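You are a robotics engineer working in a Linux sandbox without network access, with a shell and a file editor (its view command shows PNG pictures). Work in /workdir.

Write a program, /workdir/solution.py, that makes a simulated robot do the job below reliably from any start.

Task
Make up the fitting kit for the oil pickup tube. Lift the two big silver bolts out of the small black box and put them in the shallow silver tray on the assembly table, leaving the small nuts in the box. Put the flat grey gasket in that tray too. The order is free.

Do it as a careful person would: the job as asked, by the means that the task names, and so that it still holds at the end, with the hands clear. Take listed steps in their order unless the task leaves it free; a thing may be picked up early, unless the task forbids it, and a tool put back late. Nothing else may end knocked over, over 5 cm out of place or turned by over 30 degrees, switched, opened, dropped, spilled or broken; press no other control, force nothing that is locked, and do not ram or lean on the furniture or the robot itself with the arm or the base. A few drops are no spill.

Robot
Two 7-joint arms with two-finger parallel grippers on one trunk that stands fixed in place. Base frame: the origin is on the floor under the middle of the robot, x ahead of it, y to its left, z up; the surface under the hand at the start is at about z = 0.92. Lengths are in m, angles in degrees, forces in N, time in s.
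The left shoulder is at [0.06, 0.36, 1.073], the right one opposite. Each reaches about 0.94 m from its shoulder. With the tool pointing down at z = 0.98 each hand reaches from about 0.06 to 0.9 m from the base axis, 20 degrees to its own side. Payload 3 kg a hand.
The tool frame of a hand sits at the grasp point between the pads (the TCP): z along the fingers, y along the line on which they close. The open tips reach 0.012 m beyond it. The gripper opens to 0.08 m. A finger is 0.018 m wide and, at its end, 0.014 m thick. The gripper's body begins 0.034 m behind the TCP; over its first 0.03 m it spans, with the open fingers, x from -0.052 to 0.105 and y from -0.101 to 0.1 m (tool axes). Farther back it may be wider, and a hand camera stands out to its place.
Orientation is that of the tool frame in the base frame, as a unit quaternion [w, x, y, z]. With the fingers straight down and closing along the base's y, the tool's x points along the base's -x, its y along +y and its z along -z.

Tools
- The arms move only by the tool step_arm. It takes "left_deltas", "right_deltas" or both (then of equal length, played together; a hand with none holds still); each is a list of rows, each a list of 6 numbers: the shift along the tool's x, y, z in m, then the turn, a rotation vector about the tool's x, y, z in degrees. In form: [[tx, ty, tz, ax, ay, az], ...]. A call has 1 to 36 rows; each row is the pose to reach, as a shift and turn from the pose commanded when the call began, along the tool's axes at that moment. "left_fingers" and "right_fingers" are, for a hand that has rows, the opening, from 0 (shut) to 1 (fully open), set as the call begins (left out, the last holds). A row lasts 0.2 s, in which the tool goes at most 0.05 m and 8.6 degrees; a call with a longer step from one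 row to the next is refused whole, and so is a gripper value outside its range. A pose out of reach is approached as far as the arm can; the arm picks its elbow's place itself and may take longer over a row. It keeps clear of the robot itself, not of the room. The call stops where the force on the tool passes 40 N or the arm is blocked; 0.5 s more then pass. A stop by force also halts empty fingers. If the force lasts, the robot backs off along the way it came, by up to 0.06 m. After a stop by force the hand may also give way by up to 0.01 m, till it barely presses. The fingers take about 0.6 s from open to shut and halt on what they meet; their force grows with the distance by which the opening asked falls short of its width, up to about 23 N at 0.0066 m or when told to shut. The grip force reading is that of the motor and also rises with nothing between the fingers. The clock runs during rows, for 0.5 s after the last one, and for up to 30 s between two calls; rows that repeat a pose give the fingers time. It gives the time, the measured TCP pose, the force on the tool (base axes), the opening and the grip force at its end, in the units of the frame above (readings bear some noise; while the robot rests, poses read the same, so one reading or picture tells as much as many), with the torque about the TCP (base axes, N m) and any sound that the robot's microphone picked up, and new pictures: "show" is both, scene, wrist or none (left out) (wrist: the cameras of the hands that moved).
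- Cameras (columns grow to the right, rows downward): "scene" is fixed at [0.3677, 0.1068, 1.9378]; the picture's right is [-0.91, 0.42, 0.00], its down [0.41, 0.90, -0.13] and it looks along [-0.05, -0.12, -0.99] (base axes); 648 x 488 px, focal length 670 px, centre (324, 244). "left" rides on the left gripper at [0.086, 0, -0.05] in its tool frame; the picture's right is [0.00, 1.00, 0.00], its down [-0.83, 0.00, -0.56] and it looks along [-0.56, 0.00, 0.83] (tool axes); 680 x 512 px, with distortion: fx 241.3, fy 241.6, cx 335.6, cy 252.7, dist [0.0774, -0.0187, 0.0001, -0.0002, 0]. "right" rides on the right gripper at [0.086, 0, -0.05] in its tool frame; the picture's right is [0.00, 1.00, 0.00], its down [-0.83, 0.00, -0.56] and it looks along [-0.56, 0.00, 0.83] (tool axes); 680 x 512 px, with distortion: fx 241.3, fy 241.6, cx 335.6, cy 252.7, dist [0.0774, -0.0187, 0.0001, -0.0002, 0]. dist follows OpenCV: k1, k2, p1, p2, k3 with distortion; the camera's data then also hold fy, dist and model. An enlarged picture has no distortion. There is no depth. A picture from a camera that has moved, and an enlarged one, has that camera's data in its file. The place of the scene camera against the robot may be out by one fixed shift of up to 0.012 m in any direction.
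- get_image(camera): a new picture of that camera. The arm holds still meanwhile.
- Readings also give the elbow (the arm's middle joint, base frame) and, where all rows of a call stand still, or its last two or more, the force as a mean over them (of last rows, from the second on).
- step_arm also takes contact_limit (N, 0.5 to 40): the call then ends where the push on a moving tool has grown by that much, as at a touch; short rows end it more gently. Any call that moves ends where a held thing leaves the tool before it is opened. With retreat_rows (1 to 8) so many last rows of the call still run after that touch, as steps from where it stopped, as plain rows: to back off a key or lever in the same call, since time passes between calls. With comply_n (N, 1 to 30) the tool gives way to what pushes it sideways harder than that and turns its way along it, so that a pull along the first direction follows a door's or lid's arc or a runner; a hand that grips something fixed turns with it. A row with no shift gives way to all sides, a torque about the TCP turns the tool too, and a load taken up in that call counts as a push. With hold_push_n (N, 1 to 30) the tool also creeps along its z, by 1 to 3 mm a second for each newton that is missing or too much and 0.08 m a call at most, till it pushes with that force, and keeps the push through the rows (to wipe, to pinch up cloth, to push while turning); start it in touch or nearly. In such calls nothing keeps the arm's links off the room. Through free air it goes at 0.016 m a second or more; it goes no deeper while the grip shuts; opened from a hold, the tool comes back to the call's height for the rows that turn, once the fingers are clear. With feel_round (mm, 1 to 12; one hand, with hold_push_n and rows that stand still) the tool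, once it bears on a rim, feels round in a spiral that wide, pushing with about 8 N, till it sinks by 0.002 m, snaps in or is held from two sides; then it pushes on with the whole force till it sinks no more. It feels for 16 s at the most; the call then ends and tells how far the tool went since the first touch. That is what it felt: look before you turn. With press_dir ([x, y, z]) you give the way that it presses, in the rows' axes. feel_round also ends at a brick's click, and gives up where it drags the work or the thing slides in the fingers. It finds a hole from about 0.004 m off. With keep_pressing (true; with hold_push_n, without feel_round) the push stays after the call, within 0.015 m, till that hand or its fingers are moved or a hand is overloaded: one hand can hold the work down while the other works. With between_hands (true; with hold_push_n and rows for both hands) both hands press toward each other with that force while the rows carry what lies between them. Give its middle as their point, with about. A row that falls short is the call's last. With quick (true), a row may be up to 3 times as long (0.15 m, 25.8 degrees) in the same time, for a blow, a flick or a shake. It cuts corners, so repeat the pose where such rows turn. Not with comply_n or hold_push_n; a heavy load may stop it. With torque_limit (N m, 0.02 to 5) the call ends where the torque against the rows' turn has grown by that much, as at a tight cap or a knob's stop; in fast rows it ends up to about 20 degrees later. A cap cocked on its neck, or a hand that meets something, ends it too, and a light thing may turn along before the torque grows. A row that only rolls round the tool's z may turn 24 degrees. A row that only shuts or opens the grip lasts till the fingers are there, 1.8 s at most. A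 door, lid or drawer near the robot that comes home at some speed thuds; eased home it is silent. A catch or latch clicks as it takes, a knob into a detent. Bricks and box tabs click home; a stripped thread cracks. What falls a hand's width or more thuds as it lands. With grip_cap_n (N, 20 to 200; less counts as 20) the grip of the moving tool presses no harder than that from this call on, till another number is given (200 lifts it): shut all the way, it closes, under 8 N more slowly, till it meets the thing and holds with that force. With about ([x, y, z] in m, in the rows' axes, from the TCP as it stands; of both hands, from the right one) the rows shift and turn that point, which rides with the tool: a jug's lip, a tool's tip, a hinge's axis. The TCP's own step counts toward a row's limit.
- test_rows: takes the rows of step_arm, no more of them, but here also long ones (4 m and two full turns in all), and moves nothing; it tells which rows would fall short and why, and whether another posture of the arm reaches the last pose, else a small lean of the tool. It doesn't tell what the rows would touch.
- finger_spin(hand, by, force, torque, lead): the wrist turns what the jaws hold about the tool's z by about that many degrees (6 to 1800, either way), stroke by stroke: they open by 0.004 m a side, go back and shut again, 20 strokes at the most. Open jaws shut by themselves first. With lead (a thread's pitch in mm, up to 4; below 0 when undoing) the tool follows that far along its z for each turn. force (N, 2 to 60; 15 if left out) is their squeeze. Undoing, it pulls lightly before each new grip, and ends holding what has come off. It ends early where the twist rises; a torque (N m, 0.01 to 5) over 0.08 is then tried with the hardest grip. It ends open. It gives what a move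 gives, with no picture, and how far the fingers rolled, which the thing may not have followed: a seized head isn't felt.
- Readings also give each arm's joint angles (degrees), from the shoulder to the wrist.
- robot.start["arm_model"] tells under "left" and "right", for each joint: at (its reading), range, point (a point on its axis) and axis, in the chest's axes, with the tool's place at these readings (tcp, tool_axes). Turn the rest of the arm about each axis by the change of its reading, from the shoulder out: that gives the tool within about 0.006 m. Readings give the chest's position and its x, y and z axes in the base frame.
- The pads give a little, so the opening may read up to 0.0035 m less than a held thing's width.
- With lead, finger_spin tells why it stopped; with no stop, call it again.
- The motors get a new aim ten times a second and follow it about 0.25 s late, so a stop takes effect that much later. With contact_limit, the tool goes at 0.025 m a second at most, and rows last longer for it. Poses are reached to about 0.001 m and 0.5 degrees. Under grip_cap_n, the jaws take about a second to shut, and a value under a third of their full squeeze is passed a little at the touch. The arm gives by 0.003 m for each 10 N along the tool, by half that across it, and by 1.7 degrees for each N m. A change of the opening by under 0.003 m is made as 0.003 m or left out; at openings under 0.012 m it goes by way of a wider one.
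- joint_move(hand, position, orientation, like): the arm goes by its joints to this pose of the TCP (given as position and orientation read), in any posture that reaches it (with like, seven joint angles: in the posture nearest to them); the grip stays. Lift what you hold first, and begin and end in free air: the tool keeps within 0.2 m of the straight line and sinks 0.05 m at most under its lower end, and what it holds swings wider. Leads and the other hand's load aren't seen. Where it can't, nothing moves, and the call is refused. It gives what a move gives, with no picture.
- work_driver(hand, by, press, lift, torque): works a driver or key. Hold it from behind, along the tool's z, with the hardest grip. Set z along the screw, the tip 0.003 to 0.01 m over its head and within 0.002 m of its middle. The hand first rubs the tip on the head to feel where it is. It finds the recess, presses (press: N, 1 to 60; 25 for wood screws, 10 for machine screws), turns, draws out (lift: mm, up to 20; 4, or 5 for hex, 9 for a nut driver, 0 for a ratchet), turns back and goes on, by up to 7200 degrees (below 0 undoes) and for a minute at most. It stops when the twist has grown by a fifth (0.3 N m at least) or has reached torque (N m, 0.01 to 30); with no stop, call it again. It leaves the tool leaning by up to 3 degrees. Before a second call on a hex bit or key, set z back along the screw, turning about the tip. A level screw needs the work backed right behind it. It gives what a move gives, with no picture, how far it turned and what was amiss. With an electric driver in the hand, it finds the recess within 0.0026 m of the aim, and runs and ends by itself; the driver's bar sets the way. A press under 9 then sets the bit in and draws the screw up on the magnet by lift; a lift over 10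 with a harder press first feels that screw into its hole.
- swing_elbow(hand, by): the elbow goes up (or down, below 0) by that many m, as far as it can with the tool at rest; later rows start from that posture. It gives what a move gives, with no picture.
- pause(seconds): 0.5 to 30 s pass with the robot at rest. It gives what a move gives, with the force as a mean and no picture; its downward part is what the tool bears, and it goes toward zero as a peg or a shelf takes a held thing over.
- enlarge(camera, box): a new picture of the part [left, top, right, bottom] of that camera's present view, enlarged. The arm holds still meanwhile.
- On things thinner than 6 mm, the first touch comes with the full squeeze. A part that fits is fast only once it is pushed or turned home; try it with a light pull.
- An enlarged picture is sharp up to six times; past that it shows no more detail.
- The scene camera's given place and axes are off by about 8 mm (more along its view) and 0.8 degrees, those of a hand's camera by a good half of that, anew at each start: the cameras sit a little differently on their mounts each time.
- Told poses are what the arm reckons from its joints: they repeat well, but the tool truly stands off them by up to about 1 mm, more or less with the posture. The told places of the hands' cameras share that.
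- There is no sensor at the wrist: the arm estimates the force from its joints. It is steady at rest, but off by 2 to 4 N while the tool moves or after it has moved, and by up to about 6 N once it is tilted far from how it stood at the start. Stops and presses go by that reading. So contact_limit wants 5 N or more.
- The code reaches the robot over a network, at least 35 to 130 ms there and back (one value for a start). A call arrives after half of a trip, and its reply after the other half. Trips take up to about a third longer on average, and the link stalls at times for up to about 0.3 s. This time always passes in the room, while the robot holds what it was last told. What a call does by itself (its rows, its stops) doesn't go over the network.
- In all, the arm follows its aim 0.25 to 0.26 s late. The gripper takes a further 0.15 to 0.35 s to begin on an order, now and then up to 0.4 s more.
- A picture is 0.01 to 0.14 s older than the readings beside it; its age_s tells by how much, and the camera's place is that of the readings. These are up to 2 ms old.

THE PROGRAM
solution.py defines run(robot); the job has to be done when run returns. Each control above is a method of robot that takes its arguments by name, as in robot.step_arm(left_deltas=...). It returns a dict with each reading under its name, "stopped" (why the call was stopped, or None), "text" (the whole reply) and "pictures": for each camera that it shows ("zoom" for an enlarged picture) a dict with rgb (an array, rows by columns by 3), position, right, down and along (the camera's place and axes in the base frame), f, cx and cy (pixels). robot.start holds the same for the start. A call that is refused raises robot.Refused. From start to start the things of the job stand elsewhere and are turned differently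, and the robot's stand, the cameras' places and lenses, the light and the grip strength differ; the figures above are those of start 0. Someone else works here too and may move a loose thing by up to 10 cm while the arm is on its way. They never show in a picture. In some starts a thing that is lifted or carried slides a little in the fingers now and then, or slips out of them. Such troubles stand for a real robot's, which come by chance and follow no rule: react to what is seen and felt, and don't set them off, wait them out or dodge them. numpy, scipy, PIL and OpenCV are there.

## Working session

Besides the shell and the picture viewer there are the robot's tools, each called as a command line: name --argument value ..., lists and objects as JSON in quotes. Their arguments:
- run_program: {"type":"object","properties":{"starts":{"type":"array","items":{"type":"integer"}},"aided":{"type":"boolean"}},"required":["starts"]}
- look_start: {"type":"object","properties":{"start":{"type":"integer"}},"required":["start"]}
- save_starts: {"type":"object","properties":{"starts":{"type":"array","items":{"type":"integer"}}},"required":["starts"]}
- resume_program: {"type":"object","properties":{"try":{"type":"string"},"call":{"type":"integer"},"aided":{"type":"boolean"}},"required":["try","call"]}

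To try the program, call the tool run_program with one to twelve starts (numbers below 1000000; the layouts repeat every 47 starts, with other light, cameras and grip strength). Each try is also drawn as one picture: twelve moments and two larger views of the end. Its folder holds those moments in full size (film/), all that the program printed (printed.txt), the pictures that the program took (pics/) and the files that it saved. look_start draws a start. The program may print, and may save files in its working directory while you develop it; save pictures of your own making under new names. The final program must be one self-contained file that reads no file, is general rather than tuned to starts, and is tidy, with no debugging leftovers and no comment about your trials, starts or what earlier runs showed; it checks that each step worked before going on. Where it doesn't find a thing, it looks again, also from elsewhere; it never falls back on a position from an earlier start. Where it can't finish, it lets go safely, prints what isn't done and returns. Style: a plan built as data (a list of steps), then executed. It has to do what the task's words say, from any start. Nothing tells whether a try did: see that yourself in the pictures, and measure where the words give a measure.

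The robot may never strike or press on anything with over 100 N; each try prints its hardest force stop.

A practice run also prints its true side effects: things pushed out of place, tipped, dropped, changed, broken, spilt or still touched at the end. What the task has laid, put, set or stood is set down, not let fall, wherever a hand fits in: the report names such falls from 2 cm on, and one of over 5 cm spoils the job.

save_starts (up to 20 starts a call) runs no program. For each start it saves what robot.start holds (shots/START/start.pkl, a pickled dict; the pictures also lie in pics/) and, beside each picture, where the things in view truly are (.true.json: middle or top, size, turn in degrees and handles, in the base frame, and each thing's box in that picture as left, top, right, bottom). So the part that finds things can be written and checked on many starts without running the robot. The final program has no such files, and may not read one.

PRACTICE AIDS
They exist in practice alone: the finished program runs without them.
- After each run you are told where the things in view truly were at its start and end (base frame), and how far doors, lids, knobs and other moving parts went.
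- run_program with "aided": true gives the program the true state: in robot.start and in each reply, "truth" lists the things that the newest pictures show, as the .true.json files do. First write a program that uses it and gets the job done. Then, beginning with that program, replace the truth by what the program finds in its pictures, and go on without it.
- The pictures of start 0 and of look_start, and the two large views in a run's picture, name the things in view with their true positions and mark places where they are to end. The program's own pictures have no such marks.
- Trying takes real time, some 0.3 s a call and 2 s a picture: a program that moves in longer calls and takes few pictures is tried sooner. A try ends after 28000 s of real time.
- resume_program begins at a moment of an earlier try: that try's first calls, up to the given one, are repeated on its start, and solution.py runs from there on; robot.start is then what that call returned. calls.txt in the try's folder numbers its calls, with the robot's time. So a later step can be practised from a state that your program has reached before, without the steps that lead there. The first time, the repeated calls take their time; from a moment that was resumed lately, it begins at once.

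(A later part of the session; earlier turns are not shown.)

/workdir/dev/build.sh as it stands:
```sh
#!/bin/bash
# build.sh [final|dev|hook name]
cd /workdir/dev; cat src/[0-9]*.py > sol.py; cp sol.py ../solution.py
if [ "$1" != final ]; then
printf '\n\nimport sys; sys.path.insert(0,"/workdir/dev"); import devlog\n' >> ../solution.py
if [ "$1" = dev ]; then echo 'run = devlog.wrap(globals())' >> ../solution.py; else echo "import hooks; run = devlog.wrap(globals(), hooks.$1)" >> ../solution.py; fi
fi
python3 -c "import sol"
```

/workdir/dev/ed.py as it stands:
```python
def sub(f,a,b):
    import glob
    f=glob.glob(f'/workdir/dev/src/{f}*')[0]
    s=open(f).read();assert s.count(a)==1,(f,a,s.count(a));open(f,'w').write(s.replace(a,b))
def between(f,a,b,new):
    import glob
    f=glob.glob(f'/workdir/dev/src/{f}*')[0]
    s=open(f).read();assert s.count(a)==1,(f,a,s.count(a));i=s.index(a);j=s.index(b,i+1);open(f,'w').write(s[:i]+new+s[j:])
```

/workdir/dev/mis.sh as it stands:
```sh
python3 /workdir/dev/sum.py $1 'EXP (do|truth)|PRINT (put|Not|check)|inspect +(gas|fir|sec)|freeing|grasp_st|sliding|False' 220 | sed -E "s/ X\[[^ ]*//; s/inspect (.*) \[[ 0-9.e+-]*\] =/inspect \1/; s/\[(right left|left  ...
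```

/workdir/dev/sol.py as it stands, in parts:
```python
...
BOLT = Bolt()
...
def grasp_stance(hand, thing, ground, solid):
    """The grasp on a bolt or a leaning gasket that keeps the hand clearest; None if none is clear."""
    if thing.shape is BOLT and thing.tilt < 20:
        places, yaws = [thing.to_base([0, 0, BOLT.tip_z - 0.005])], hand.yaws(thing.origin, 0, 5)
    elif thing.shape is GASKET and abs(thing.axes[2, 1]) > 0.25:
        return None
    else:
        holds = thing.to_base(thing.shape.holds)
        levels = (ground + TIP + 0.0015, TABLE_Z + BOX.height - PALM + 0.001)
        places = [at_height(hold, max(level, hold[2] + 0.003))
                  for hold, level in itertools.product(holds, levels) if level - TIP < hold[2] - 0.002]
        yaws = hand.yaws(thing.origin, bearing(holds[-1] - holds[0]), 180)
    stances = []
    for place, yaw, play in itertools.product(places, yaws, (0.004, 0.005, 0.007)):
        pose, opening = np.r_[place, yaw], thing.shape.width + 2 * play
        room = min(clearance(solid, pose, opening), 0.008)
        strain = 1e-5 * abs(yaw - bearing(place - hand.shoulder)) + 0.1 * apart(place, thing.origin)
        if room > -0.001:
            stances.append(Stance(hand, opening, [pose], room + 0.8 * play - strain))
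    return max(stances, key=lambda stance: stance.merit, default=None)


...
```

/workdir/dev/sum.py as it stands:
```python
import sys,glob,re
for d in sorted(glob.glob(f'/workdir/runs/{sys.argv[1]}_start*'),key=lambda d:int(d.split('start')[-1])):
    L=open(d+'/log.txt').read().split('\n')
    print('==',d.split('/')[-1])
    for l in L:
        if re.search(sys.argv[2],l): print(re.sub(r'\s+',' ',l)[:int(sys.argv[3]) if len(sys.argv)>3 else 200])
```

run_program --starts '[25,18]' --aided true

```text
start 25: the program ran to its end; ended at 319 s after 124 calls; force stops 0; side effects: none; picture: runs/025_start25/film.png
truly, at the start (base frame, m): flange bolt middle [0.415, -0.03, 0.947], turned -90.0 degrees; parts tray middle [0.603, -0.155, 0.935], turned -42.0 degrees; flange bolt middle [0.365, 0.03, 0.947], turned -90.0 degrees; flange gasket middle [0.741, -0.206, 0.921], turned -96.0 degrees; nut middle [0.355, -0.035, 0.928], turned -90.0 degrees; nut middle [0.425, 0.035, 0.928], turned -90.0 degrees; nut middle [0.39, 0.0, 0.928], turned -90.0 degrees; seal bag middle [0.731, 0.094, 0.923], turned -90.0 degrees; empty plastic bag middle [0.706, 0.012, 0.925], its own corners [[0.661, 0.058, 0.938], [0.637, 0.03, 0.923], [0.746, -0.044, 0.92], [0.775, -0.006, 0.922]], 71% lying open; dead blow mallet middle [0.784, 0.433, 0.951], turned -89.0 degrees; lid middle [0.985, 0.293, 1.118], turned -115.0 degrees; parts tray middle [0.39, 0.0, 0.947], turned -90.0 degrees; sponge middle [0.585, 0.5, 0.936]
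truly, at the end (base frame, m): flange bolt middle [0.415, -0.03, 0.947], turned -90.0 degrees; parts tray middle [0.603, -0.155, 0.935], turned -43.0 degrees; flange bolt middle [0.365, 0.03, 0.947], turned -90.0 degrees; flange gasket middle [0.589, -0.095, 0.951], turned 2.0 degrees; nut middle [0.355, -0.035, 0.928], turned -90.0 degrees; nut middle [0.425, 0.035, 0.928], turned -90.0 degrees; nut middle [0.39, 0.0, 0.928], turned -90.0 degrees; sponge middle [0.585, 0.5, 0.936]; piston middle [0.67, 0.62, 0.972], turned -70.0 degrees
put the gasket in the tray: DEV mishap
put the gasket in the tray: the hand met something on its way down to the gasket
put the gasket in the tray: the hand met something on its way down to the gasket
put the gasket in the tray: the hand met something on its way down to the gasket
put the gasket in the tray: the hand met something on its way down to the gasket
put the gasket in the tray: the hand met something on its way down to the gasket
put the gasket in the tray: the hand met something on its way down to the gasket
Not done: put the gasket in the tray

start 18: the program ran to its end; ended at 2642 s after 584 calls; force stops 0; side effects: tube gasket on the floor; tube gasket was dropped, not set down; picture: runs/025_start18/film.png
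truly, at the start (base frame, m): flange bolt middle [0.415, -0.03, 0.947], turned -90.0 degrees; parts tray middle [0.536, -0.179, 0.935], turned 164.0 degrees; flange bolt middle [0.365, 0.03, 0.947], turned -90.0 degrees; flange gasket middle [0.703, -0.145, 0.921], turned 8.0 degrees; nut middle [0.355, -0.035, 0.928], turned -90.0 degrees; nut middle [0.425, 0.035, 0.928], turned -90.0 degrees; nut middle [0.39, 0.0, 0.928], turned -90.0 degrees; parts tray middle [0.39, 0.0, 0.947], turned -90.0 degrees; empty plastic bag middle [0.706, 0.012, 0.925], its own corners [[0.661, 0.058, 0.938], [0.637, 0.03, 0.923], [0.746, -0.044, 0.92], [0.775, -0.006, 0.922]], 71% lying open; seal bag middle [0.731, 0.094, 0.923], turned -90.0 degrees
truly, at the end (base frame, m): flange bolt middle [0.415, -0.03, 0.947], turned -90.0 degrees; parts tray middle [0.536, -0.178, 0.935], turned 164.0 degrees; flange bolt middle [0.365, 0.03, 0.947], turned -90.0 degrees; flange gasket middle [0.243, -0.951, 0.001], turned -81.0 degrees; nut middle [0.355, -0.035, 0.928], turned -90.0 degrees; nut middle [0.425, 0.035, 0.928], turned -90.0 degrees; nut middle [0.39, 0.0, 0.928], turned -90.0 degrees; sponge middle [0.585, 0.5, 0.936]; piston middle [0.67, 0.62, 0.972], turned -70.0 degrees
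truly, parts that move: checker zero button slides from 0 (shut) to 6 (open) mm: -0 at the start, -0 to -0 on the way, -0 at the end
put the gasket in the tray: DEV mishap
put the gasket in the tray: the gasket is nowhere to be seen
put the gasket in the tray: the gasket is nowhere to be seen
put the gasket in the tray: the gasket is nowhere to be seen
put the gasket in the tray: the gasket is nowhere to be seen
put the gasket in the tray: the gasket is nowhere to be seen
put the gasket in the tray: the right hand falls short of [ 0.75  -0.057  1.086 24.013]
Not done: put the gasket in the tray
```

```bash
cd /workdir/dev; bash mis.sh 025 | head -60; sed -n '/EXP truth/,$p' ../runs/025_start25/log.txt | cut -c1-200 | sed -n 1,60p
```

```text
== 025_start18
 > inspect gasket [[0.7033,-0.1442,0.92]/8/0:0.68]
 > sliding_stance r [0.7033,-0.1442,0.9337]/98 (10, '[0.7034,-0.2037,0.9337]/166') open 0.028
 > sliding_stance r [0.7032,-0.2017,0.9337]/166 (6, '[0.7032,-0.2356,0.9337]/180') open 0.028
EXP do gasket ['tray', 0.0, -0.082, 0, 0.935]
EXP truth G[0.243,-0.951,0.001]/-81/0 T[0.536,-0.178,0.935]/164/0
 DEV mishap
 > inspect gasket []
 > inspect gasket []
 > inspect gasket []
 > inspect gasket []
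 > inspect gasket []
 > inspect gasket []
 > inspect gasket []
 > inspect gasket []
 > inspect gasket []
 > inspect gasket []
 > inspect gasket []
 > inspect gasket []
 > inspect gasket []
 > inspect gasket []
 > inspect gasket []
 > inspect gasket []
 > inspect gasket []
 > inspect gasket []
 the gasket is nowhere to be seen
 > inspect gasket []
 > inspect gasket []
 > inspect gasket []
 > inspect gasket []
 > inspect gasket []
 > inspect gasket []
 > inspect gasket []
 > inspect gasket []
 > inspect gasket []
 > inspect gasket []
 > inspect gasket []
 > inspect gasket []
 > inspect gasket []
 > inspect gasket []
 > inspect gasket []
 > inspect gasket []
 > inspect gasket []
 > inspect gasket []
 the gasket is nowhere to be seen
 > inspect gasket []
 > inspect gasket []
 > inspect gasket []
 > inspect gasket []
 > inspect gasket []
 > inspect gasket []
 > inspect gasket []
 > inspect gasket []
 > inspect gasket []
 > inspect gasket []
 > inspect gasket []
 > inspect gasket []
 > inspect gasket []
 > inspect gasket []
 > inspect gasket []
EXP truth B[0.365,0.03,0.947]/-90/0 B[0.415,-0.03,0.947]/-90/0 G[0.589,-0.095,0.951]/3/0 T[0.603,-0.155,0.935]/-42/0 X[0.39,0.0,0.947]/-90/0
PRINT put the gasket in the tray: DEV mishap
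40 74.1 r 3  [0.5865, -0.1615, 1.0902] j7 -0.6 F [1.8, -0.8, -0.4] w 0.0451 0.0 
41 PIC 13 right B[0.365,0.03,0.947]/-90/0 B[0.415,-0.03,0.947]/-90/0 G[0.589,-0.095,0.951]/3/0 T[0.603,-0.155,0.935]/-42/0 X[0.39,0.0,0.947]/-90/0
   > candidates  tray [pic13] [ 0.6025 -0.155   0.92  ] 0.080 = [[0.6025,-0.1555,0.92]/137/0:0.41 [0.66,-0.08,0.92]/150/0:0.14 [0.664,-0.1835,0.92]/1/0:0.10]  (0.3s)
   > inspect  tray [ 0.6025 -0.155   0.92  ] = [[0.6025,-0.1555,0.92]/137/0:0.41]  (6.5s)
42 77.3 r 7  [0.3828, -0.0062, 1.0894] j7 -3.5 F [0.4, -0.6, -0.8] w 0.0451 0.1 
43 PIC 14 right B[0.365,0.03,0.947]/-90/0 B[0.415,-0.03,0.947]/-90/0 G[0.589,-0.095,0.951]/3/0 T[0.603,-0.155,0.935]/-42/0 X[0.39,0.0,0.947]/-90/0
   > candidates  box [pic14] [ 3.875e-01 -5.000e-04  9.200e-01] 0.080 = [[0.3895,-0.001,0.92]/90/0:0.50 [0.3265,-0.0005,0.92]/90/0:0.15]  (0.3s)
   > inspect  box [ 3.875e-01 -5.000e-04  9.200e-01] = [[0.3895,-0.001,0.92]/90/0:0.50]  (12.2s)
44 80.7 r 8  [0.6307, -0.1811, 1.0879] j7 -2.9 F [1.0, -2.1, 0.0] w 0.0451 0.0 
45 PIC 15 right B[0.365,0.03,0.947]/-90/0 B[0.415,-0.03,0.947]/-90/0 G[0.589,-0.095,0.951]/3/0 T[0.603,-0.155,0.935]/-42/0 X[0.39,0.0,0.947]/-90/0
46 81.8 r 2  [0.6071, -0.1166, 1.0863] j7 4.2 F [0.9, -1.8, 0.2] w 0.0451 0.0 
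47 PIC 16 right B[0.365,0.03,0.947]/-90/0 B[0.415,-0.03,0.947]/-90/0 G[0.589,-0.095,0.951]/3/0 T[0.603,-0.155,0.935]/-42/0 X[0.39,0.0,0.947]/-90/0
   > candidates  gasket [pic15 pic16] [ 0.6025 -0.1555  0.92  ] 0.080 = [[0.5864,-0.1149,0.924]/4/0:0.19 [0.5962,-0.0859,0.924]/3/0:0.17 [0.6382,-0.2248,0.924]/47/0:0.17 [0.6302,-0.1877,0.924]/39/0:0.
   > candidates  gasket [pic15 pic16] [ 0.6025 -0.1555  0.92  ] 0.080 = [[0.5882,-0.0953,0.9492]/-178/2:0.53 [0.6571,-0.2094,0.931]/-114/37:0.21 [0.5832,-0.1268,0.95]/6/19:0.20 [0.6385,-0.152,0.926]/1
   > inspect  gasket [ 0.5898 -0.0954  1.0279] = [[0.5882,-0.0953,0.9492]/-178/2:0.53]  (39.3s)
   > grasp_stance right = r [0.5981,-0.0950,0.9523]/2  open 0.052 merit 0.0041  (0.0s)
48 105.1 r 3  [0.5977, -0.0944, 1.03] j7 25.4 F [-0.7, -0.6, -0.1] w 0.0451 0.1 
49 107.3 r 6  [0.5978, -0.0948, 1.0303] j7 25.5 F [-0.4, -0.6, -0.4] w 0.0523 0.0 
50 108.6 r 3  [0.5981, -0.0949, 0.9952] j7 25.9 F [1.6, -1.2, 0.8] w 0.0523 0.1 
51 PIC 17 right B[0.365,0.03,0.947]/-90/0 B[0.415,-0.03,0.947]/-90/0 G[0.589,-0.095,0.951]/3/0 T[0.603,-0.155,0.935]/-42/0 X[0.39,0.0,0.947]/-90/0
   > confirm  gasket pic17 = True [0.5892,-0.0957,0.9492]/-178/2:0.61 (0.2s)
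52 111.4 r 10 c [0.5995, -0.0953, 0.9621] j7 25.1 F [0.1, -0.3, 0.4] w 0.0521 0.1 row 10 (right hand): the force on the tool changed by as mu
PRINT put the gasket in the tray: the hand met something on its way down to the gasket
53 113.0 r 5  [0.5992, -0.0951, 1.0302] j7 25.0 F [0.4, -1.4, -0.3] w 0.0523 0.0 
54 114.2 r 3  [0.5874, -0.1615, 1.0893] j7 -0.4 F [0.7, -0.7, -0.6] w 0.0523 0.0 
55 PIC 18 right B[0.365,0.03,0.947]/-90/0 B[0.415,-0.03,0.947]/-90/0 G[0.589,-0.095,0.951]/3/0 T[0.603,-0.155,0.935]/-43/0 X[0.39,0.0,0.947]/-90/0
   > candidates  tray [pic18] [ 0.6025 -0.1555  0.92  ] 0.080 = [[0.602,-0.1555,0.92]/138/0:0.40 [0.6545,-0.0775,0.92]/149/0:0.13 [0.6515,-0.2075,0.92]/132/0:0.10]  (0.4s)
   > inspect  tray [ 0.6025 -0.1555  0.92  ] = [[0.602,-0.1555,0.92]/138/0:0.40]  (13.9s)
56 117.5 r 7  [0.385, -0.0059, 1.0899] j7 -2.7 F [0.7, 0.6, 2.0] w 0.0523 0.0 
57 PIC 19 right B[0.365,0.03,0.947]/-90/0 B[0.415,-0.03,0.947]/-90/0 G[0.589,-0.095,0.951]/3/0 T[0.603,-0.155,0.935]/-43/0 X[0.39,0.0,0.947]/-90/0
   > candidates  box [pic19] [ 0.3895 -0.001   0.92  ] 0.080 = [[0.3895,-0.001,0.92]/90/0:0.50 [0.3255,-0.001,0.92]/90/0:0.12]  (0.3s)
   > inspect  box [ 0.3895 -0.001   0.92  ] = [[0.3895,-0.001,0.92]/90/0:0.50]  (14.5s)
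58 120.9 r 8  [0.6307, -0.1808, 1.0853] j7 -3.1 F [0.7, -0.9, -1.1] w 0.0523 0.1 
59 PIC 20 right B[0.365,0.03,0.947]/-90/0 B[0.415,-0.03,0.947]/-90/0 G[0.589,-0.095,0.951]/3/0 T[0.603,-0.155,0.935]/-43/0 X[0.39,0.0,0.947]/-90/0
60 122.0 r 2  [0.6065, -0.1168, 1.0862] j7 4.2 F [0.7, -1.3, 0.6] w 0.0523 0.1 
61 PIC 21 right B[0.365,0.03,0.947]/-90/0 B[0.415,-0.03,0.947]/-90/0 G[0.589,-0.095,0.951]/3/0 T[0.603,-0.155,0.935]/-43/0 X[0.39,0.0,0.947]/-90/0
   > candidates  gasket [pic20 pic21] [ 0.602  -0.1555  0.92  ] 0.080 = [[0.5855,-0.1142,0.924]/2/0:0.19 [0.6486,-0.1566,0.924]/159/0:0.19 [0.6713,-0.2014,0.92]/54/0:0.17 [0.6311,-0.1891,0.924]/38/0:0
   > candidates  gasket [pic20 pic21] [ 0.602  -0.1555  0.92  ] 0.080 = [[0.588,-0.0953,0.9493]/-178/1:0.52 [0.6566,-0.2069,0.9334]/-119/41:0.20 [0.5863,-0.1233,0.9349]/4/22:0.20 [0.6486,-0.1566,0.924
   > inspect  gasket [ 0.5892 -0.0957  0.9492] = [[0.588,-0.0953,0.9493]/-178/1:0.52]  (39.7s)
   > grasp_stance right = r [0.5980,-0.0949,0.9523]/2  open 0.052 merit 0.0041  (0.0s)
62 144.4 r 3  [0.5982, -0.0944, 1.0297] j7 25.1 F [0.6, 0.5, 0.1] w 0.0523 0.1 
63 147.0 r 6  [0.5978, -0.0946, 1.0301] j7 24.8 F [0.1, 0.5, 0.2] w 0.0523 0.0 
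64 148.3 r 3  [0.5981, -0.0954, 0.9946] j7 25.7 F [0.2, -1.2, 0.1] w 0.0523 0.1 
65 PIC 22 right B[0.365,0.03,0.947]/-90/0 B[0.415,-0.03,0.947]/-90/0 G[0.589,-0.095,0.951]/3/0 T[0.603,-0.155,0.935]/-43/0 X[0.39,0.0,0.947]/-90/0
   > confirm  gasket pic22 = True [0.5894,-0.0957,0.9493]/-178/1:0.61 (0.2s)
66 151.1 r 10 c [0.5994, -0.095, 0.9622] j7 25.4 F [-0.4, -0.6, 0.8] w 0.0521 0.1 row 10 (right hand): the force on the tool changed by as mu
PRINT put the gasket in the tray: the hand met something on its way down to the gasket
67 152.7 r 5  [0.5996, -0.0953, 1.0304] j7 24.7 F [0.4, 0.0, -0.5] w 0.0523 0.1 
68 153.8 r 3  [0.5863, -0.1623, 1.0896] j7 -0.5 F [0.2, -0.4, -0.7] w 0.0523 0.0 
69 PIC 23 right B[0.365,0.03,0.947]/-90/0 B[0.415,-0.03,0.947]/-90/0 G[0.589,-0.095,0.951]/3/0 T[0.603,-0.155,0.935]/-43/0 X[0.39,0.0,0.947]/-90/0
   > candidates  tray [pic23] [ 0.602  -0.1555  0.92  ] 0.080 = [[0.602,-0.1555,0.92]/137/0:0.41 [0.6595,-0.0805,0.92]/149/0:0.14 [0.6515,-0.208,0.92]/132/0:0.10]  (0.6s)
   > inspect  tray [ 0.602  -0.1555  0.92  ] = [[0.602,-0.1555,0.92]/137/0:0.41]  (11.1s)
70 156.6 r 7  [0.3839, -0.0062, 1.0896] j7 -2.9 F [0.4, -2.3, 0.3] w 0.0523 0.1 
71 PIC 24 right B[0.365,0.03,0.947]/-90/0 B[0.415,-0.03,0.947]/-90/0 G[0.589,-0.095,0.951]/3/0 T[0.603,-0.155,0.935]/-43/0 X[0.39,0.0,0.947]/-90/0
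   > candidates  box [pic24] [ 0.3895 -0.001   0.92  ] 0.080 = [[0.3895,-0.001,0.92]/90/0:0.49 [0.325,-0.0005,0.92]/90/0:0.12]  (0.5s)
   > inspect  box [ 0.3895 -0.001   0.92  ] = [[0.3895,-0.001,0.92]/90/0:0.49]  (13.3s)
72 159.5 r 8  [0.6318, -0.1807, 1.0863] j7 -3.1 F [-0.4, 0.0, -0.2] w 0.0523 0.0 
73 PIC 25 right B[0.365,0.03,0.947]/-90/0 B[0.415,-0.03,0.947]/-90/0 G[0.589,-0.095,0.951]/3/0 T[0.603,-0.155,0.935]/-43/0 X[0.39,0.0,0.947]/-90/0
```

View /workdir/runs/025_start25/film.png

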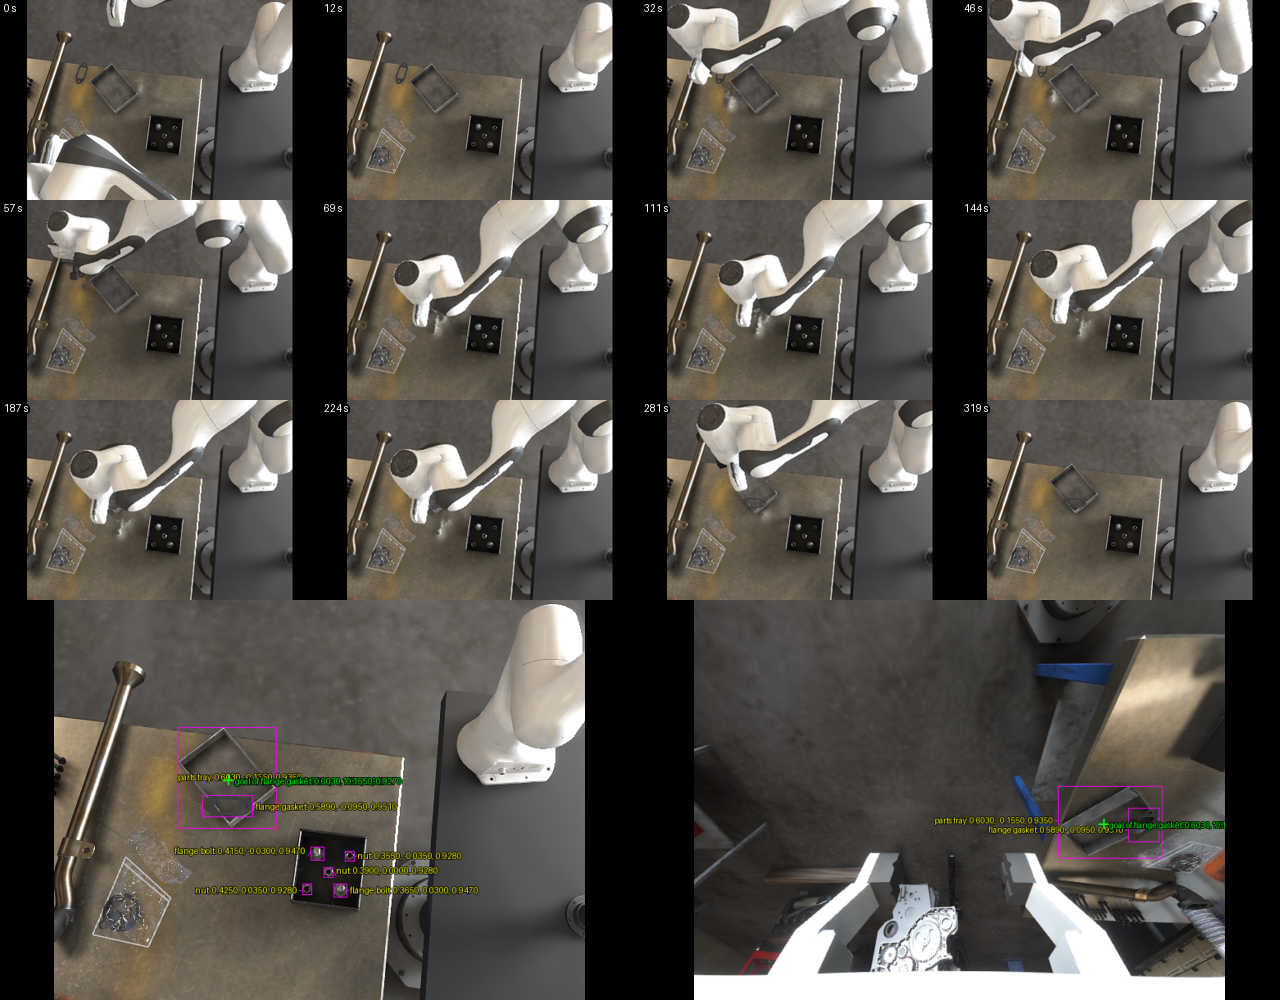

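```bash
cd /workdir/dev; python3 - <<'E'
from ed import *
sub('35','''    stances = []
    for place, yaw, play in itertools.product(places, yaws, (0.004, 0.005, 0.007)):''','''    stances, least_room = [], -0.001 if thing.shape is BOLT else 0.002
    for place, yaw, play in itertools.product(places, yaws, (0.004, 0.005, 0.007)):''')
sub('35','''        if room > -0.001:
''','''        if room > least_room:
''')
E
cat > scen.json <<'E'
{"25":{"gasket":[["tray",-0.05,0.035,45,0.965],["tray",0,0.097,0,0.935],["fake",-0.09,0.03]]},
 "18":{"gasket":[["tray",0.0,0.084,0,0.935],["tray",0.0,0.066,0,0.965]]}}
E
./build.sh mishap
```

```text
(no output)
```

run_program --starts '[25,18]' --aided true

```text
start 25: the program ran to its end; ended at 131 s after 65 calls; force stops 0; side effects: none; picture: runs/026_start25/film.png
truly, at the start (base frame, m): flange bolt middle [0.415, -0.03, 0.947], turned -90.0 degrees; parts tray middle [0.603, -0.155, 0.935], turned -42.0 degrees; flange bolt middle [0.365, 0.03, 0.947], turned -90.0 degrees; flange gasket middle [0.741, -0.206, 0.921], turned -96.0 degrees; nut middle [0.355, -0.035, 0.928], turned -90.0 degrees; nut middle [0.425, 0.035, 0.928], turned -90.0 degrees; nut middle [0.39, 0.0, 0.928], turned -90.0 degrees; seal bag middle [0.731, 0.094, 0.923], turned -90.0 degrees; empty plastic bag middle [0.706, 0.012, 0.925], its own corners [[0.661, 0.058, 0.938], [0.637, 0.03, 0.923], [0.746, -0.044, 0.92], [0.775, -0.006, 0.922]], 71% lying open; dead blow mallet middle [0.784, 0.433, 0.951], turned -89.0 degrees; lid middle [0.985, 0.293, 1.118], turned -115.0 degrees; parts tray middle [0.39, 0.0, 0.947], turned -90.0 degrees; sponge middle [0.585, 0.5, 0.936]
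truly, at the end (base frame, m): flange bolt middle [0.415, -0.03, 0.947], turned -90.0 degrees; parts tray middle [0.603, -0.155, 0.935], turned -43.0 degrees; flange bolt middle [0.365, 0.03, 0.947], turned -90.0 degrees; flange gasket middle [0.588, -0.119, 0.925], turned -6.0 degrees; nut middle [0.355, -0.035, 0.928], turned -90.0 degrees; nut middle [0.425, 0.035, 0.928], turned -90.0 degrees; nut middle [0.39, 0.0, 0.928], turned -90.0 degrees; sponge middle [0.585, 0.5, 0.936]; piston middle [0.67, 0.62, 0.972], turned -70.0 degrees
put the gasket in the tray: DEV mishap

start 18: the program ran to its end; ended at 284 s after 149 calls; force stops 0; side effects: none; picture: runs/026_start18/film.png
truly, at the start (base frame, m): flange bolt middle [0.415, -0.03, 0.947], turned -90.0 degrees; parts tray middle [0.536, -0.179, 0.935], turned 164.0 degrees; flange bolt middle [0.365, 0.03, 0.947], turned -90.0 degrees; flange gasket middle [0.703, -0.145, 0.921], turned 8.0 degrees; nut middle [0.355, -0.035, 0.928], turned -90.0 degrees; nut middle [0.425, 0.035, 0.928], turned -90.0 degrees; nut middle [0.39, 0.0, 0.928], turned -90.0 degrees; parts tray middle [0.39, 0.0, 0.947], turned -90.0 degrees; empty plastic bag middle [0.706, 0.012, 0.925], its own corners [[0.661, 0.058, 0.938], [0.637, 0.03, 0.923], [0.746, -0.044, 0.92], [0.775, -0.006, 0.922]], 71% lying open; seal bag middle [0.731, 0.094, 0.923], turned -90.0 degrees
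truly, at the end (base frame, m): flange bolt middle [0.415, -0.03, 0.947], turned -90.0 degrees; parts tray middle [0.536, -0.18, 0.935], turned 164.0 degrees; flange bolt middle [0.365, 0.03, 0.947], turned -90.0 degrees; flange gasket middle [0.538, -0.171, 0.925], turned 134.0 degrees; nut middle [0.355, -0.035, 0.928], turned -90.0 degrees; nut middle [0.425, 0.035, 0.928], turned -90.0 degrees; nut middle [0.39, 0.0, 0.928], turned -90.0 degrees; sponge middle [0.585, 0.5, 0.936]; piston middle [0.67, 0.62, 0.972], turned -70.0 degrees
put the gasket in the tray: DEV mishap
put the gasket in the tray: DEV mishap
```

```bash
cd /workdir/dev; ./build.sh final; tail -5 ../solution.py; python3 -c "print([(s,s%47) for s in [48,53,71,56,59,64,76,62,70,49,50,54]])"
```

```text
    job = Job(robot)
    for step in PLAN:
        if not attempt(job, step):
            print(f"Not done: {step.title}")
            attempt(job, Step("let go", Job.let_go))
[(48, 1), (53, 6), (71, 24), (56, 9), (59, 12), (64, 17), (76, 29), (62, 15), (70, 23), (49, 2), (50, 3), (54, 7)]
```

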